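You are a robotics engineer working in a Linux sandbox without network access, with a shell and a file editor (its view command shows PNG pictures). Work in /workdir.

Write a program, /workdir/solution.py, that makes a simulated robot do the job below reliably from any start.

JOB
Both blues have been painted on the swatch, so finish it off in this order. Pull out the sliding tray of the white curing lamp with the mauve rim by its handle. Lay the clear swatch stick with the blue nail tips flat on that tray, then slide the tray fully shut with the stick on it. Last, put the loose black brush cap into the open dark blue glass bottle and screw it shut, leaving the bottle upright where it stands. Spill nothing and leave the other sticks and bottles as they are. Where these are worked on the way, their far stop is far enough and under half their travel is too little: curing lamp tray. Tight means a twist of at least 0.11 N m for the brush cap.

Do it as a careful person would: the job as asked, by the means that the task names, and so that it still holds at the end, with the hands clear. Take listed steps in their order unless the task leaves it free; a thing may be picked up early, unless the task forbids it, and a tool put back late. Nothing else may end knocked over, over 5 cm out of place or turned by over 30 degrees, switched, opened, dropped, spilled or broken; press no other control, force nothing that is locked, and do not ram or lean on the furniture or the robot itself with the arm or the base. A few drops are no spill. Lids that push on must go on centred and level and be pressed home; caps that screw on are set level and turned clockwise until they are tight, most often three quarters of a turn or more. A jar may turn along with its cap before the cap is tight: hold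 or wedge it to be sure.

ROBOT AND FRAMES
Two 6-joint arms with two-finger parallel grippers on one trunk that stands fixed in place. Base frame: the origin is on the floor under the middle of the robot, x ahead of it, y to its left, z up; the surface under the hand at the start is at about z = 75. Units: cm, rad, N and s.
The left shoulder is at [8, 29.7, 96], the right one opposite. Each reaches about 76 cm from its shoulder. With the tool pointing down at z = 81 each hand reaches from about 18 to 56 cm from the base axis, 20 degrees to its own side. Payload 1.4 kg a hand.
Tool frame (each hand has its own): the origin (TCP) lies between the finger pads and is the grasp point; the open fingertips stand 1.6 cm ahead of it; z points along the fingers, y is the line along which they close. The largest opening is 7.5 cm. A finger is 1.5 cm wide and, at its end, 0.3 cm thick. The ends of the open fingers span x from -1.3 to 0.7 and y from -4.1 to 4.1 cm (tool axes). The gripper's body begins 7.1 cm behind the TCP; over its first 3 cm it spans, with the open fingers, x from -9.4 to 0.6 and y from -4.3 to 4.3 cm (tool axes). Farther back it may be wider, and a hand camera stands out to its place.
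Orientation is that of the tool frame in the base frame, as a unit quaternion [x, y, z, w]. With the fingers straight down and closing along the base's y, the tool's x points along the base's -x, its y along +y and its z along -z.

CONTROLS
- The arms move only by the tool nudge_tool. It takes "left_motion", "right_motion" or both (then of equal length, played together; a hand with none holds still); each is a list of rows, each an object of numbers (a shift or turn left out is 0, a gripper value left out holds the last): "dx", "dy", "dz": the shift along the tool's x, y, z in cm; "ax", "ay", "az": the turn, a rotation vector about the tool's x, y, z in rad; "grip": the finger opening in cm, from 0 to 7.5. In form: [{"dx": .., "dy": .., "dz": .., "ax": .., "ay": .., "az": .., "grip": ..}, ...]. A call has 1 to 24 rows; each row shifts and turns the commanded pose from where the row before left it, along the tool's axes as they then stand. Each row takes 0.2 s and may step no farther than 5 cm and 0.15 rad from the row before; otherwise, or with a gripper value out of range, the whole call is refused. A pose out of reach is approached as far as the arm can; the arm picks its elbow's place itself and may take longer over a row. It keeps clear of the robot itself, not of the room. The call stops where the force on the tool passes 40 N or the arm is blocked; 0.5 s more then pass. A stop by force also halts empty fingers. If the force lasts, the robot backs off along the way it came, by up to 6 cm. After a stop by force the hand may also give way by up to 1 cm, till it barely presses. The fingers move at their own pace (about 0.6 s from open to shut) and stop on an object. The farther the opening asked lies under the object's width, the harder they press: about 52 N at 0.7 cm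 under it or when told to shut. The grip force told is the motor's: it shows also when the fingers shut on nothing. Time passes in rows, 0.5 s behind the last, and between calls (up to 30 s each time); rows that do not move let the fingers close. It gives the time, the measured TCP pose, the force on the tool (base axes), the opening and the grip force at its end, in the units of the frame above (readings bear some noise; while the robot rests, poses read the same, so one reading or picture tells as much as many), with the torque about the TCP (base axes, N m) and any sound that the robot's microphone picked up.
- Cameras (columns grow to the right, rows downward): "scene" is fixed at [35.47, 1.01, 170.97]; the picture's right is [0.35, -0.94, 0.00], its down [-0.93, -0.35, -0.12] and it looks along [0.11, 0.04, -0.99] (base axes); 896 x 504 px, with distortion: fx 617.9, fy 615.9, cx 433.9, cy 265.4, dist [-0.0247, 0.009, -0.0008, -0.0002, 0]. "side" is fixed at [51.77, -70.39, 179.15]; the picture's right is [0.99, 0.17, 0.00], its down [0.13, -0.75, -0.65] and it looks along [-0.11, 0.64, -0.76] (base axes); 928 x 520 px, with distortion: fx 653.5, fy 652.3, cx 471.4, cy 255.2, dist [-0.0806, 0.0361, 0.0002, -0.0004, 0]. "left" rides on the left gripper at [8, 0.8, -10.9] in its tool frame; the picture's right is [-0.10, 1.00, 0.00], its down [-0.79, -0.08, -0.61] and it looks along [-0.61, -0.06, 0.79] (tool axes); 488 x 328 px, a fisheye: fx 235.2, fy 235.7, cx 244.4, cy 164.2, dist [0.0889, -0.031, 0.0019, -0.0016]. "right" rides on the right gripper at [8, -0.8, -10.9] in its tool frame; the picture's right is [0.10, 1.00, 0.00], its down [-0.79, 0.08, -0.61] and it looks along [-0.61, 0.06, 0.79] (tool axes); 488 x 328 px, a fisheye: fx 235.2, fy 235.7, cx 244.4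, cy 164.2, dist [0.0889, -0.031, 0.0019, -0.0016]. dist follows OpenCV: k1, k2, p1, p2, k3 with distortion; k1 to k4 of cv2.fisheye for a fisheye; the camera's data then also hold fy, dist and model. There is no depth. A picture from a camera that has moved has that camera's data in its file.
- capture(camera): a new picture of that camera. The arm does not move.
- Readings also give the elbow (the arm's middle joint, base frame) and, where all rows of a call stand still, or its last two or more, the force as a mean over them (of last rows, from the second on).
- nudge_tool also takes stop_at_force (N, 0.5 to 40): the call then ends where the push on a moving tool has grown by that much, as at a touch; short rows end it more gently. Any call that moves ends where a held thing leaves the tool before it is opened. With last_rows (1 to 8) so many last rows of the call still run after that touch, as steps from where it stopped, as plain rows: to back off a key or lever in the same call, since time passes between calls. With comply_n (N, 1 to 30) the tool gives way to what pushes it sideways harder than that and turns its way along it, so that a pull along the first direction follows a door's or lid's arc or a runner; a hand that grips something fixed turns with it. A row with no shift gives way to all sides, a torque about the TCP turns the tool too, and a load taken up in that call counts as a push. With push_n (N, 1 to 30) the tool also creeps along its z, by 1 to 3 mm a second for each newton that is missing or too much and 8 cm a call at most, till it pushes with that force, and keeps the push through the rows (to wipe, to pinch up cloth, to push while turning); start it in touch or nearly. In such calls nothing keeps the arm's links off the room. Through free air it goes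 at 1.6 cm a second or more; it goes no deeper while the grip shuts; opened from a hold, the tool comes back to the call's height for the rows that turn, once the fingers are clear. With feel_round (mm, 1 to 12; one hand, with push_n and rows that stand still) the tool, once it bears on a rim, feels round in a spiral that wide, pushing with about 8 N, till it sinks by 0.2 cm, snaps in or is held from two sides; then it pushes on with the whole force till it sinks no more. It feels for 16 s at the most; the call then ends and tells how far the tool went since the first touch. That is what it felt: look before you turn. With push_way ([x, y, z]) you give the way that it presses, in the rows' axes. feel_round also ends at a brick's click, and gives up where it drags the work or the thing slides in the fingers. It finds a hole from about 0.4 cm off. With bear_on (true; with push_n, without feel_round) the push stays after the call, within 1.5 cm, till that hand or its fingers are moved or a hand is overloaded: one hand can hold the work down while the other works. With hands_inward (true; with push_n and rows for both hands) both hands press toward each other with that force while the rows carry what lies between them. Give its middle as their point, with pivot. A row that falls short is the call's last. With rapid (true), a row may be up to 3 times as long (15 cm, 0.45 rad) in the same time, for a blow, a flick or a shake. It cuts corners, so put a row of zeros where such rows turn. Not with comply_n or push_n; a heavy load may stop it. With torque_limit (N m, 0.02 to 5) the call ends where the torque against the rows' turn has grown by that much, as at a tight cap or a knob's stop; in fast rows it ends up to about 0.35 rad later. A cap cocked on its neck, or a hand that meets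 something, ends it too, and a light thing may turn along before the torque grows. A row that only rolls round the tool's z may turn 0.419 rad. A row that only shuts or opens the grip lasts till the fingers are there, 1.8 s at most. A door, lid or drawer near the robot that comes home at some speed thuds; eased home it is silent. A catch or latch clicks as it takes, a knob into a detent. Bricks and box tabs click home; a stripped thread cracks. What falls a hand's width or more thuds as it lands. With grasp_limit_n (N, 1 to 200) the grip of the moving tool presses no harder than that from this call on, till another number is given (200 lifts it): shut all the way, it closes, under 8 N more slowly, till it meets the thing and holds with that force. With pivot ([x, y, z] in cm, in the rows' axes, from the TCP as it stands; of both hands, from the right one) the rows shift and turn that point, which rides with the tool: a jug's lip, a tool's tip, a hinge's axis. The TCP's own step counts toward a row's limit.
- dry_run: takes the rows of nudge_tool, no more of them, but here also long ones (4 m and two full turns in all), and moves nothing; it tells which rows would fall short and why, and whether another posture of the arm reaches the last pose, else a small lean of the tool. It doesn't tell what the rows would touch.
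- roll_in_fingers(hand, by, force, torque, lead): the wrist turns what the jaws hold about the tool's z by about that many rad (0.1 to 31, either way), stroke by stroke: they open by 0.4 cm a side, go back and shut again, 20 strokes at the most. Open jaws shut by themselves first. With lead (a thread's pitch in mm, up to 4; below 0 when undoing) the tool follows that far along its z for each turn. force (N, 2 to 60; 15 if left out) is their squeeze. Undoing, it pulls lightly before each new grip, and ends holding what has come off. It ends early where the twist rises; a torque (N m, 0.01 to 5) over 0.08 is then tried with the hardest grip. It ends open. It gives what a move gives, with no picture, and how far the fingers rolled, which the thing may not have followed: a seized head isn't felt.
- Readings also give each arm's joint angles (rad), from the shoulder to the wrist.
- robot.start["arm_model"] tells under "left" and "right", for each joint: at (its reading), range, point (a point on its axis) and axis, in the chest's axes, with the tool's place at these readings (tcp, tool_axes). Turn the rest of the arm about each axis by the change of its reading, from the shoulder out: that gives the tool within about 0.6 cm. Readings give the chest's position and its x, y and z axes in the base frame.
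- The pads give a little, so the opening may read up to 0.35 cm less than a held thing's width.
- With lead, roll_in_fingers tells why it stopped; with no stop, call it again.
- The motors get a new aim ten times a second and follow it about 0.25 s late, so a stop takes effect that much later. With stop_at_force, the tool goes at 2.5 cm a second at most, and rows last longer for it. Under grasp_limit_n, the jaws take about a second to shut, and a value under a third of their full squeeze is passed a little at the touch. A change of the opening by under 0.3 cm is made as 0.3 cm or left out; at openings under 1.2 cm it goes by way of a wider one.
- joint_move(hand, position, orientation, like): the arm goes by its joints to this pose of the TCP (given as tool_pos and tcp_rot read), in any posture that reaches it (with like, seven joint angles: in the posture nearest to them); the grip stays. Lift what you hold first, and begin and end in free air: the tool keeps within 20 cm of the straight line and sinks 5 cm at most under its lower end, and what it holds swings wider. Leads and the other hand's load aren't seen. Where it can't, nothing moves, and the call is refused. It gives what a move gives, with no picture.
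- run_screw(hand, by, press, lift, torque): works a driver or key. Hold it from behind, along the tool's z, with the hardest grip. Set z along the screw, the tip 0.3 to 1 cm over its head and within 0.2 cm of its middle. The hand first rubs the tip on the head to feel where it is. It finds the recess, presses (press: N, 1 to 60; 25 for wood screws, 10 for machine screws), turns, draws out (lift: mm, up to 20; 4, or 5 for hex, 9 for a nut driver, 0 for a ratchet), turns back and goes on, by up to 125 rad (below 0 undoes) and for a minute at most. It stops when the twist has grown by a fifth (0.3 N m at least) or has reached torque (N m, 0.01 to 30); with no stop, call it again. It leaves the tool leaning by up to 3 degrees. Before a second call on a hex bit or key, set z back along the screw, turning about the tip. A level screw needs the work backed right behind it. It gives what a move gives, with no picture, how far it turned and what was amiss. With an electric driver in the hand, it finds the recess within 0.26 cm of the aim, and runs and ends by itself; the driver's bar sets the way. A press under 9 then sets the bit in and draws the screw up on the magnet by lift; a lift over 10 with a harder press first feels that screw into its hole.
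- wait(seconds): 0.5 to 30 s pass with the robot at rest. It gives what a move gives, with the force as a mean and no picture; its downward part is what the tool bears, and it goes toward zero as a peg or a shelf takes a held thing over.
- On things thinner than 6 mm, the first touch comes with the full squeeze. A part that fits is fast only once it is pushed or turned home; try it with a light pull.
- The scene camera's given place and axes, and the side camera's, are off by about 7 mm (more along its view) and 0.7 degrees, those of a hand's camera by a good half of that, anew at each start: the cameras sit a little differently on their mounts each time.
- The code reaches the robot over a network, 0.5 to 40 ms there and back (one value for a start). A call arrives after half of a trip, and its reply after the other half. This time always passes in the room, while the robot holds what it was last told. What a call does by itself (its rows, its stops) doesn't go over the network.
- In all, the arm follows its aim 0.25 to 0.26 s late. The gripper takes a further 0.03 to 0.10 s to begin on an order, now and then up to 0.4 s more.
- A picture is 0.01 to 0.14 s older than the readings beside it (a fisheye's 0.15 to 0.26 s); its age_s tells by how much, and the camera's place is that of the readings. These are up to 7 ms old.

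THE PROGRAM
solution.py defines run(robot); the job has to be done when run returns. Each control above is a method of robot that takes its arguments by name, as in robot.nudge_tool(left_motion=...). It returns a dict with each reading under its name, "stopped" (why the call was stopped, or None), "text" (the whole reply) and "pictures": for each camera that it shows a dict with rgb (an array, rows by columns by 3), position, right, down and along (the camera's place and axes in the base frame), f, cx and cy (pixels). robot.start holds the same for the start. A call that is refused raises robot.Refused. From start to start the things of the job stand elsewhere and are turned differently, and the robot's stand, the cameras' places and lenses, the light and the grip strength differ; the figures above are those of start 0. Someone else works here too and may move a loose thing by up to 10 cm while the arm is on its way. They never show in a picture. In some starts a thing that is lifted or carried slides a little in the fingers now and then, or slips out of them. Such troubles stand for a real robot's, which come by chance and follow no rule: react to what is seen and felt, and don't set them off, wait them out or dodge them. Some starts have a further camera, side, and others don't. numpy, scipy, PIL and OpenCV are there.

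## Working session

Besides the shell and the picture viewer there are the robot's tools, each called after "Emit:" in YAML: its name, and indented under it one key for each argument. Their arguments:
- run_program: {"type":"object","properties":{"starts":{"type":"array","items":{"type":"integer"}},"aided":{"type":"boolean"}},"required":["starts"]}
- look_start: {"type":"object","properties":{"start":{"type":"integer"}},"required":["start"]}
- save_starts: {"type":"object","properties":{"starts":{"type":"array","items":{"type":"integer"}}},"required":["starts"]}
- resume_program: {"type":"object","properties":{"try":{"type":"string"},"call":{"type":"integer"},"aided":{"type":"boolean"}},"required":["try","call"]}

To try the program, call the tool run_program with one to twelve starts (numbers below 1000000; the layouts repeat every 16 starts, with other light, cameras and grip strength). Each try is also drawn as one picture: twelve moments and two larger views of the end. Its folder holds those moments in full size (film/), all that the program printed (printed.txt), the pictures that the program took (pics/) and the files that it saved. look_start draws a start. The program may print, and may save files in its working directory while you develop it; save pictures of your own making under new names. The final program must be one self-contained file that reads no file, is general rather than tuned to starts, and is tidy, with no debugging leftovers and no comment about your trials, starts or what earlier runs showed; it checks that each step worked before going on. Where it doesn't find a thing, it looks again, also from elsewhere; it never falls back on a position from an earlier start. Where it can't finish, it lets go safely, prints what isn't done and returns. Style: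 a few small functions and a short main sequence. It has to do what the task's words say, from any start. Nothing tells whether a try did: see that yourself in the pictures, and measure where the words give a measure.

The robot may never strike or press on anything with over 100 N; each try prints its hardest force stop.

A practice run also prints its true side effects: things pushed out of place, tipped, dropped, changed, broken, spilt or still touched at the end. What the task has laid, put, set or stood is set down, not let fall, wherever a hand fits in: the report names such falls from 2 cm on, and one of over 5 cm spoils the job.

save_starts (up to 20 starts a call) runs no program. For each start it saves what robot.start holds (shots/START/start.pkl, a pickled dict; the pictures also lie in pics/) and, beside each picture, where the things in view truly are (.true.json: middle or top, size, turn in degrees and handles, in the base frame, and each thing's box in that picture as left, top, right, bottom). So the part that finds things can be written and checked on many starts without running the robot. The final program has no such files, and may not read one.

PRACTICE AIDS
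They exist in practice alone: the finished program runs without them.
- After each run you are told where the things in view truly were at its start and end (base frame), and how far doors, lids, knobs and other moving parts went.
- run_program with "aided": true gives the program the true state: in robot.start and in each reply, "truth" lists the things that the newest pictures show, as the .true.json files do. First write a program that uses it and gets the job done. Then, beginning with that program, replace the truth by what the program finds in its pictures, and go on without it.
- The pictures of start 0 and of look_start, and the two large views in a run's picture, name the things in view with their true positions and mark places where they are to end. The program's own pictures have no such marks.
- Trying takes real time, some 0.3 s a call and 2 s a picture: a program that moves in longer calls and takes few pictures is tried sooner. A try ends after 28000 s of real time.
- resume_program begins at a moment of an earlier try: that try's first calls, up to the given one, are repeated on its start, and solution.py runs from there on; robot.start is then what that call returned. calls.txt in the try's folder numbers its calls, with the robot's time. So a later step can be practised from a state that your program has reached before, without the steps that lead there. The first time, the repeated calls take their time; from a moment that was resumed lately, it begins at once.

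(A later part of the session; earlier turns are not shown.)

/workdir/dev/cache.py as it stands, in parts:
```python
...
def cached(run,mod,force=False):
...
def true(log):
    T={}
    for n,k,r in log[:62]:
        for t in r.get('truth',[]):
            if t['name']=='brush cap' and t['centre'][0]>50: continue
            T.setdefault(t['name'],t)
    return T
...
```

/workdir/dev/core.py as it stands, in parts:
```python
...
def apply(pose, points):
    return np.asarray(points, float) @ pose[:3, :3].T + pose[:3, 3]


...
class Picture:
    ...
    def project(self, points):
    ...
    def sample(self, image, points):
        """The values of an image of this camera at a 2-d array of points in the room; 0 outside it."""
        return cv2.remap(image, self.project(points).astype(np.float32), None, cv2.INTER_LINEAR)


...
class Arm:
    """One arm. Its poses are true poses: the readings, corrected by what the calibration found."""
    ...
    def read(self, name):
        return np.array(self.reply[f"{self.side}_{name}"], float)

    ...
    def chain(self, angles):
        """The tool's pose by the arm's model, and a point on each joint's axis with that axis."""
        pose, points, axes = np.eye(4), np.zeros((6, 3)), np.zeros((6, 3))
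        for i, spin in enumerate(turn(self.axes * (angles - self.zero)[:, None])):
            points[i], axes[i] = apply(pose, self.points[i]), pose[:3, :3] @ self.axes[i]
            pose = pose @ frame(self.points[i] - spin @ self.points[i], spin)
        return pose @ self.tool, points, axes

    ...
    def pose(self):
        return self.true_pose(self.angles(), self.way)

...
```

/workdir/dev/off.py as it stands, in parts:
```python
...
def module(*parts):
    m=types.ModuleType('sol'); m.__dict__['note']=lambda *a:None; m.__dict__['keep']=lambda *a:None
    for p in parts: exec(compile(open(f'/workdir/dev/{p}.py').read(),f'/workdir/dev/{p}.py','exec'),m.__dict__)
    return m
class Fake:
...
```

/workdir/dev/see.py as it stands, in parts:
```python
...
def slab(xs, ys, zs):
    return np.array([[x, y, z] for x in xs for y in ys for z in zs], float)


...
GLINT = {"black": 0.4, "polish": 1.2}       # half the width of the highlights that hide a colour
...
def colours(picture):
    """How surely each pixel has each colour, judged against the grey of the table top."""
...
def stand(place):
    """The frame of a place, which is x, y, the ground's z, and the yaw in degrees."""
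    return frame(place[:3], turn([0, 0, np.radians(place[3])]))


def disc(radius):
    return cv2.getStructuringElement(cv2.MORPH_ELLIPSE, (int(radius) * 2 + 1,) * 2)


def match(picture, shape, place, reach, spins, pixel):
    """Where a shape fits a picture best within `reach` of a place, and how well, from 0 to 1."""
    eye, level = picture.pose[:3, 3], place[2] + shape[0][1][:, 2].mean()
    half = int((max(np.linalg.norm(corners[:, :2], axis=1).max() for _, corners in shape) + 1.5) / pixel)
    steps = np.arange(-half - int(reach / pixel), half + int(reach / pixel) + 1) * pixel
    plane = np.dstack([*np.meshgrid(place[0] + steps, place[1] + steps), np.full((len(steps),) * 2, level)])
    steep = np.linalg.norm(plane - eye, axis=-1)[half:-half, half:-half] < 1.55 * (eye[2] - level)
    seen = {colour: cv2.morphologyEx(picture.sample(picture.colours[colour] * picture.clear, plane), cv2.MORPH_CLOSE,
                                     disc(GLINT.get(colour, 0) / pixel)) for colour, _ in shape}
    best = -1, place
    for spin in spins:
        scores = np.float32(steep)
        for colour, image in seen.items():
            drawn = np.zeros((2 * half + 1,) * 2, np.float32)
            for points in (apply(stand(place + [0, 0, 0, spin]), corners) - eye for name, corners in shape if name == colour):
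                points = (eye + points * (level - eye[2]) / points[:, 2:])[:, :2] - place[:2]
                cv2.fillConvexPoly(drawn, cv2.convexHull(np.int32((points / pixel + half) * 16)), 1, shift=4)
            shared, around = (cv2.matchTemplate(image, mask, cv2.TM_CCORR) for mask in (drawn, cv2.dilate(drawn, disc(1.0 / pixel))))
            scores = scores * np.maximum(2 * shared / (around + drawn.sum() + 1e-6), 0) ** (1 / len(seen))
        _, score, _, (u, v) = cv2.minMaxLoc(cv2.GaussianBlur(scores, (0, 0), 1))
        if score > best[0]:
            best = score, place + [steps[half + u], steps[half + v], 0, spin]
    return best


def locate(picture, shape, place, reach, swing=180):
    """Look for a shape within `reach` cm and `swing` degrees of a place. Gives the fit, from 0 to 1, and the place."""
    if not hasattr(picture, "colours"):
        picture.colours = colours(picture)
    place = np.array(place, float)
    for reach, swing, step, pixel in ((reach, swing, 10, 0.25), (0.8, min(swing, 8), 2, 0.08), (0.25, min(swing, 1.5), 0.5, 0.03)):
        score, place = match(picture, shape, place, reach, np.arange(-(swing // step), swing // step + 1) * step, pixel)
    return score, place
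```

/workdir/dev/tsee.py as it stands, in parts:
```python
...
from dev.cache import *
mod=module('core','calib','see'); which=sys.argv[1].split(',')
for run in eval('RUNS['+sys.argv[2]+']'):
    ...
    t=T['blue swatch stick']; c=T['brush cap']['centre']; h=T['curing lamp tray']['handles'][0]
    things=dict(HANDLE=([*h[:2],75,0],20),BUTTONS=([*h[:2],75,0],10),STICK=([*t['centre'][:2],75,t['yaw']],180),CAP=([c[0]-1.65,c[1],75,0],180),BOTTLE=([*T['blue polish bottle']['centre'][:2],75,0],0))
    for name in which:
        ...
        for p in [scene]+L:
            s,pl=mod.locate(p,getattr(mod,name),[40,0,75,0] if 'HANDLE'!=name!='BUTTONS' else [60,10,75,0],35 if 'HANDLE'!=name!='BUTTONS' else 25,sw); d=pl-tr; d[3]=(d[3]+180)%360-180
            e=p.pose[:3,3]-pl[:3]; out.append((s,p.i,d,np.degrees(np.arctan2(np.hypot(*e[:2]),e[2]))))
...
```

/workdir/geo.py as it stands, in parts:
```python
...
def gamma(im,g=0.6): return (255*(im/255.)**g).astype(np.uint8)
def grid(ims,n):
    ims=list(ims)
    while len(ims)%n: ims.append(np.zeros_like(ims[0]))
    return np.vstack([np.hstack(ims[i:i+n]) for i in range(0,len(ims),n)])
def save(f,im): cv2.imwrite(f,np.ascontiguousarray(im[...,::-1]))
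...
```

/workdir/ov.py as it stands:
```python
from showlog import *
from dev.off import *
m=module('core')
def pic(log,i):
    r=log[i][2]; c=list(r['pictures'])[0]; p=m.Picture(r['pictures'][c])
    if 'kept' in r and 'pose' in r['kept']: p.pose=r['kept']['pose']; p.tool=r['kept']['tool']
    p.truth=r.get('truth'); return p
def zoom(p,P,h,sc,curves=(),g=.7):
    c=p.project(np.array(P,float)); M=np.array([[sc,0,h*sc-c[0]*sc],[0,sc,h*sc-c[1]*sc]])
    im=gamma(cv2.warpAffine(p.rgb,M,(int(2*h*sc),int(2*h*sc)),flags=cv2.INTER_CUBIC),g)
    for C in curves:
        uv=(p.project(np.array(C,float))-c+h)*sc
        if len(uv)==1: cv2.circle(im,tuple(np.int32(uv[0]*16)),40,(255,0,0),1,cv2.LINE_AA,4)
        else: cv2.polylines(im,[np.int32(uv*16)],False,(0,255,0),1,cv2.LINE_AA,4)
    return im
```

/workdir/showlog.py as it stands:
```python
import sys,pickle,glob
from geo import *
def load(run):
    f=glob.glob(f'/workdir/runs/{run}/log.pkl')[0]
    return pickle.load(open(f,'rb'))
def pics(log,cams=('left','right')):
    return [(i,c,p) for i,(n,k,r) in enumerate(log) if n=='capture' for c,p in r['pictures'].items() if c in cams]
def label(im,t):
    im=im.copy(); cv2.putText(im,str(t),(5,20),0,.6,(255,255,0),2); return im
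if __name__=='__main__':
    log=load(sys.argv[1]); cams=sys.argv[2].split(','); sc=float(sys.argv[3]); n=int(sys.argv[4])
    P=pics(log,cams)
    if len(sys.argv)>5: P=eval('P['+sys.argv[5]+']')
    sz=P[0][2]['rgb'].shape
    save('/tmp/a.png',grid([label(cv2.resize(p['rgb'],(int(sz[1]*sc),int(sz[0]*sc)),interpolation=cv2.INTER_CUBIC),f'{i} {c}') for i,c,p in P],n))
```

```bash
cd /workdir
cat > /tmp/v.py <<'E'
import sys; sys.path.insert(0,'/workdir')
from dev.cache import *
from scipy.optimize import minimize
mod=module('core','calib','see'); V=[]
for run,ids in (('011_start21',(21,33)),('011_start28',(21,33,47)),('011_start3',(33,)),('013_start0',(33,57)),('013_start11',(33,57))):
    log,arms,scene,shots,P=cached(run,mod); T=true(log); h=T['curing lamp tray']['handles'][0]
    for p in [scene]+[p for p in P.values() if p.cam!='scene' and (p is shots[8] or p is shots[5] or p.i==57 and run[2]=='3')]:
        s,pl=mod.locate(p,mod.HANDLE,[*h[:2],75,0],2,4)
        if s>.65: V.append((p,pl,run))
print(len(V))
def arch(x0,x1,wo,wi,zt,zi,z0,r,ri):
    def out(w,z,r): 
        a=np.radians([0,30,60,90]); c=np.c_[w-r+r*np.cos(a),z-r+r*np.sin(a)]; c=np.vstack([[w,z0],c]); return np.vstack([c,c[::-1]*[-1,1]])
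    O,I=out(wo,zt,r),out(wi,zi,ri)
    return [("mauve",np.array([[x,*q] for x in(x0,x1) for q in (O[k],O[k+1],I[k],I[k+1])])) for k in range(9)]
D=[]
for p,pl,_ in V:
    big=cv2.resize(p.colours['mauve'],None,fx=2,fy=2); D.append(big)
def draw(p,pl,parts,shape):
    im=np.zeros(shape,np.uint8)
    for _,c in parts: cv2.fillConvexPoly(im,cv2.convexHull(np.int32((p.project(mod.apply(mod.stand(pl),c))*2+.5)*16)),255,cv2.LINE_AA,4)
    return np.float32(im)/255
M=[cv2.dilate(draw(p,pl,arch(2.9,4.2,10.5,8,9.2,7,.5,4,2),d.shape),np.ones((15,15)))*cv2.resize(p.clear,None,fx=2,fy=2) for (p,pl,_),d in zip(V,D)]
def f(v): return np.mean([(abs(draw(p,pl,mod.HANDLE+arch(*v),d.shape)-d)*k).sum()/k.sum() for (p,pl,_),d,k in zip(V,D,M)])
v=np.array([2.9,4.2,10.5,8,9.2,7,.5,4,2]); best=f(v)
for st in(.4,.2,.1,.1,.05):
    for i in range(9):
        for sg in(1,-1):
            while True:
                u=v.copy(); u[i]+=sg*st; s=f(u)
                if s<best-1e-5: v,best=u,s
                else: break
    print(st,v,best,flush=True)
ims=[]
for (p,pl,_),d in list(zip(V,D))[:12]:
    k=draw(p,pl,mod.HANDLE+arch(*v),d.shape); im=cv2.resize(p.rgb,None,fx=2,fy=2); e=cv2.Canny(np.uint8(k*255),100,200)>0; im[e]=(0,255,0)
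    c=p.project(mod.apply(mod.stand(pl),[3,0,4]))*2; ims.append(cv2.getRectSubPix(im,(400,300),tuple(map(float,c))))
save('/tmp/a.png',grid(ims,4))
E
time python3 /tmp/v.py; python3 - <<'E'
import json,glob
S={}
for s in range(36):
  try: A=[t for f in glob.glob(f'/workdir/shots/{s}/pics/*.true.json') for t in json.load(open(f))['things']]
  except: continue
  h=[t for t in A if t['name']=='curing lamp tray']
  if not h: continue
  h=h[0]['handles'][0]
  for t in A:
    if 'centre' in t and 'blue s' not in t['name'] and 'blue pol' not in t['name']: S[(t['name'],round(t['centre'][0]-h[0]),round(t['centre'][1]-h[1]))]=t.get('size'),t.get('foot_top_z')
for k in sorted(S): print(k,S[k])
E
```

```text
15
0.4 [ 2.9  3.  10.1  8.4  9.2  7.   0.9  3.6  2. ] 0.15992355
0.2 [ 3.1  3.  10.1  8.4  9.2  7.   0.7  3.6  2.2] 0.15608127
0.1 [ 3.2  3.  10.1  8.5  9.2  7.   0.7  3.6  2.3] 0.15400809
0.1 [ 3.2  3.  10.1  8.5  9.2  7.   0.7  3.6  2.3] 0.15400809
0.05 [ 3.15  2.95 10.05  8.55  9.2   7.05  0.75  3.5   2.3 ] 0.15274003
('blue gel bottle', 4, -38) ([3.3, 3.3, 5.2], [75.1, 80.4])
('brush cap', -20, -25) ([1.9, 1.9, 7.0], [74.7, 77.1])
('brush cap', -4, -37) ([1.9, 1.9, 7.0], [74.8, 77.3])
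('brush cap', 6, -44) ([1.9, 1.9, 7.0], [75.8, 82.8])
('brush cap', 11, -32) ([1.9, 1.9, 7.0], [75.8, 82.8])
('curing lamp tray', 9, 0) (None, None)
('dryer fan', 6, 23) (None, None)
('dryer switch', 11, 17) (None, None)
('flowered work mat', 4, -38) ([45.6, 31.6, 0.1], [75.0, 75.1])
('gel curing lamp', 11, 0) ([20.4, 17.0, 9.2], [75.0, 84.2])
('green swatch stick', -4, -41) ([12.6, 1.2, 0.4], [75.1, 75.5])
('microfibre cloth', -3, 78) (None, None)
('nail dryer', 6, 23) ([15.0, 12.5, 9.8], [75.0, 84.8])
('ninety-nine second button', 6, -4) (None, None)
('pink swatch stick', -4, -52) ([12.6, 1.2, 0.4], [75.1, 75.5])
('practice tip stick', -10, 26) ([10.6, 1.2, 0.4], [75.0, 75.4])
('practice tip stick', -7, 26) ([10.6, 1.2, 0.4], [75.0, 75.4])
('practice tip stick', -4, 24) ([10.6, 1.2, 0.4], [75.0, 75.4])
('sixty second button', 6, 0) (None, None)
('spray bottle', 0, 62) ([11.1, 5.8, 27.0], [87.0, 114.0])
('spray bottle trigger', 3, 64) (None, None)
('thirty second button', 6, 4) (None, None)
('yellow swatch stick', -2, -17) ([12.6, 1.2, 0.4], [75.1, 75.5])
real	0m18.940s
user	0m18.437s
sys	0m0.664s
```

View /tmp/a.png

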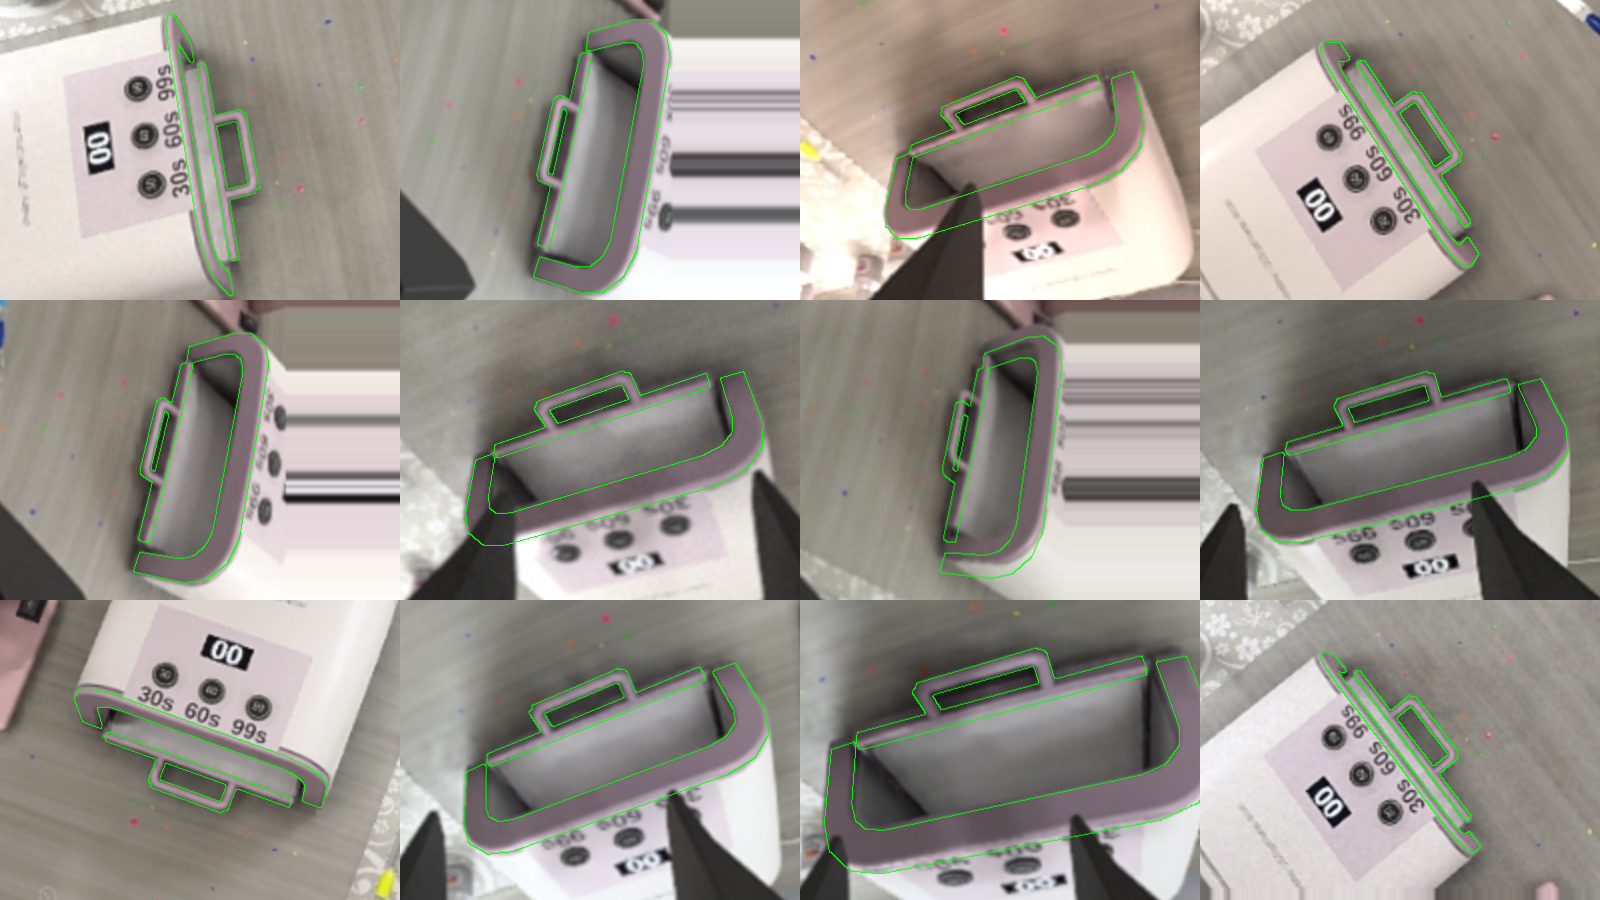

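```bash
cd /workdir; python3 - <<'E'
s=open('dev/see.py').read()
a=s.index('BUTTONS'); b=s.index('STICK = ')
s=s[:a]+'''RIM = [*[("mauve", slab((2.95, 3.15), (8.5 * side, 10.05 * side), (0.75, 7.2))) for side in (-1, 1)],
       ("mauve", np.vstack([slab((2.95, 3.15), (-y, y), (z,)) for y, z in ((9.9, 6.95), (9.0, 8.4), (7.0, 9.2))]))]
'''+s[b:]
a=s.index('def match'); b=s.index('def locate')
s=s[:a]+'''def outlines(shape, place, eye, level):
    """The parts of a shape at a place as an eye sees them on a level plane, from that place."""
    for colour, corners in shape:
        ways = apply(stand(place), corners) - eye
        yield colour, (eye + ways * (level - eye[2]) / np.minimum(ways[:, 2:], -1))[:, :2] - place[:2]


def match(picture, shape, place, reach, spins, pixel):
    """Where a shape fits a picture best within `reach` of a place, and how well, from 0 to 1."""
    eye, level = picture.pose[:3, 3], place[2] + np.mean([corners[:, 2].mean() for _, corners in shape])
    half = int(min(max(np.hypot(*points.T).max() for _, points in outlines(shape, place, eye, level)) + 1.5, 20) / pixel)
    steps = np.arange(-half - int(reach / pixel), half + int(reach / pixel) + 1) * pixel
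    plane = np.dstack([*np.meshgrid(place[0] + steps, place[1] + steps), np.full((len(steps),) * 2, level)])
    steep = np.linalg.norm(plane - eye, axis=-1)[half:-half, half:-half] < 1.7 * (eye[2] - level)
    seen = {colour: cv2.morphologyEx(picture.sample(picture.colours[colour] * picture.clear, plane), cv2.MORPH_CLOSE,
                                     disc(GLINT.get(colour, 0) / pixel)) for colour in dict(shape)}
    best = -1, place
    for spin in spins:
        drawn, scores = {colour: np.zeros((2 * half + 1,) * 2, np.float32) for colour in seen}, np.float32(steep)
        for colour, points in outlines(shape, place + [0, 0, 0, spin], eye, level):
            cv2.fillConvexPoly(drawn[colour], cv2.convexHull(np.int32((points / pixel + half) * 16)), 1, shift=4)
        for colour, mask in drawn.items():
            shared, around = (cv2.matchTemplate(seen[colour], area, cv2.TM_CCORR) for area in (mask, cv2.dilate(mask, disc(1 / pixel))))
            scores *= np.maximum(2 * shared / (around + mask.sum() + 1), 0) ** (1 / len(seen))
        _, score, _, (u, v) = cv2.minMaxLoc(cv2.GaussianBlur(scores, (0, 0), 1))
        if score > best[0]:
            best = score, place + [steps[half + u], steps[half + v], 0, spin]
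    return best


'''+s[b:]
s=s.replace("(0.25, min(swing, 1.5), 0.5, 0.03)","(0.25, min(swing, 1.5), 0.5, 0.04)")
open('dev/see.py','w').write(s)
s=open('dev/tsee.py').read()
s=s.replace("BUTTONS=([*h[:2],75,0],10)","RIM=([*h[:2],75,0],20),LAMP=([*h[:2],75,0],20)").replace("'HANDLE'!=name!='BUTTONS'","name in('STICK','CAP','BOTTLE')").replace("which=sys","mod.LAMP=mod.HANDLE+mod.RIM; which=sys")
open('dev/tsee.py','w').write(s)
E
(python3 dev/tsee.py RIM,LAMP 0:3 > /tmp/o1 & python3 dev/tsee.py RIM,LAMP 9:12 >/tmp/o2; wait; cat /tmp/o1 /tmp/o2)
```

```text
start21 RIM false 0.51 0.9s 3:0.65 21° -2,5,0.0 | 6:0.71 48° -10,1,-2.5 | 9:0.76 46° -3,0,0.5 | 21:0.88 43° -3,1,0.5 | 27:0.89 44° -6,3,0.5 | 33:0.77 40° -4,3,0.0 | 43:0.87 48° -6,3,0.5
start21 LAMP false 0.55 1.2s 3:0.71 21° -2,2,0.5 | 6:0.77 49° -3,3,-0.5 | 9:0.77 46° -3,1,0.5 | 21:0.87 43° -2,1,0.5 | 27:0.87 44° -5,2,0.5 | 33:0.77 40° -3,2,0.5 | 43:0.82 48° -4,1,0.5
start28 RIM false 0.65 0.8s 3:0.68 8° -3,0,0.5 | 21:0.88 47° -4,-0,0.5 | 27:0.88 44° -5,1,0.5 | 33:0.78 35° -4,1,0.5 | 43:0.85 47° -4,-0,1.0
start28 LAMP false 0.59 1.2s 3:0.73 8° -3,0,0.5 | 9:0.70 49° -4,-1,1.0 | 21:0.87 47° -4,-0,0.5 | 27:0.87 44° -4,1,0.0 | 33:0.79 36° -3,1,0.5 | 43:0.81 47° -4,-0,1.0 | 47:0.55 43° -4,1,2.0
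start3 RIM false 0.62 0.8s 21:0.82 48° -9,-7,0.0 | 27:0.89 41° -5,-3,0.0 | 33:0.87 33° -3,-2,0.5 | 43:0.89 45° -3,-3,0.5
start3 LAMP false 0.61 1.2s 3:0.62 5° -1,-2,0.5 | 21:0.86 49° -3,-3,0.0 | 27:0.87 42° -4,-2,-0.5 | 33:0.86 33° -3,-1,0.0 | 43:0.87 45° -3,-4,0.5
start28 RIM false 0.60 0.9s 3:0.68 9° -1,0,0.0 | 15:0.88 46° -2,-0,0.5 | 20:0.88 44° -3,0,0.5 | 24:0.79 36° -2,0,-0.5 | 31:0.85 47° -3,1,0.0
start28 LAMP false 0.66 1.2s 3:0.73 9° -1,-0,0.0 | 7:0.69 50° -1,-3,1.5 | 15:0.87 46° -2,0,0.0 | 20:0.88 44° -2,-0,0.5 | 24:0.80 36° -2,-0,0.0 | 31:0.80 47° -3,2,-0.5 | 34:0.59 43° -2,-7,2.0
start1 RIM false 0.66 0.9s 15:0.89 43° -2,0,0.0 | 20:0.88 44° -5,3,0.5 | 24:0.83 40° -5,3,0.5
start1 LAMP false 0.63 1.2s 5:0.71 49° -4,0,-0.5 | 7:0.76 46° -0,0,1.5 | 15:0.88 43° -2,0,0.0 | 20:0.87 44° -4,3,0.5 | 24:0.81 40° -4,2,0.5
start0 RIM false 0.55 0.9s 3:0.76 16° -3,-2,0.0 | 20:0.88 42° -10,-2,1.0 | 24:0.88 34° -4,-1,0.0 | 31:0.86 44° -6,-4,1.0
start0 LAMP false 0.53 1.2s 3:0.78 16° -3,-2,0.0 | 15:0.58 50° -5,-3,-0.5 | 20:0.84 42° -9,-2,0.5 | 24:0.88 34° -4,-1,0.0 | 31:0.85 44° -5,-3,0.5
```

```bash
cd /workdir; cat > /tmp/v.py <<'E'
import sys; sys.path.insert(0,'/workdir')
from ov import *
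log=load('013_start0'); ims=[]
for i in (76,80):
    p=pic(log,i); im=gamma(cv2.resize(p.rgb[110:328,80:420],None,fx=5,fy=5,interpolation=cv2.INTER_CUBIC),.4)
    op=3.76 if i==76 else 0
    for s in(-1,1):
      for q,c in(((-9.4,2.5,-5),(255,0,0)),((.6,2.5,-5),(0,255,0)),((-1.3,.3,1.6),(0,0,255)),((-9.4,0,-5),(255,255,0)),((.6,0,-7.1),(0,255,255))):
        uv=(p.project(m.apply(p.tool,[q[0],s*(op+q[1]),q[2]]))-[80,110])*5+2; cv2.circle(im,tuple(np.int32(uv)),6,c,2)
    ims.append(im[:,:1700])
save('/tmp/a.png',cv2.resize(np.vstack(ims),None,fx=.6,fy=.6))
a=m.Arm(Fake(log[0][2]),'right'); T,pts,ax=a.chain(a.zero); print(m.apply(np.linalg.inv(T),pts),ax@T[:3,:3])
E
python3 /tmp/v.py
```

```text
[[ 20.44 -22.63   5.9 ]
 [ 18.94 -21.28   1.82]
 [ 14.17 -17.07 -23.8 ]
 [ -4.42  -0.02 -24.03]
 [ -7.31   2.67 -16.63]
 [ -4.4    0.   -13.1 ]] [[-0.01  0.   -1.  ]
 [ 0.68  0.74 -0.  ]
 [ 0.68  0.74 -0.  ]
 [ 0.68  0.74 -0.  ]
 [ 0.74 -0.68 -0.  ]
 [-0.   -0.    1.  ]]
```

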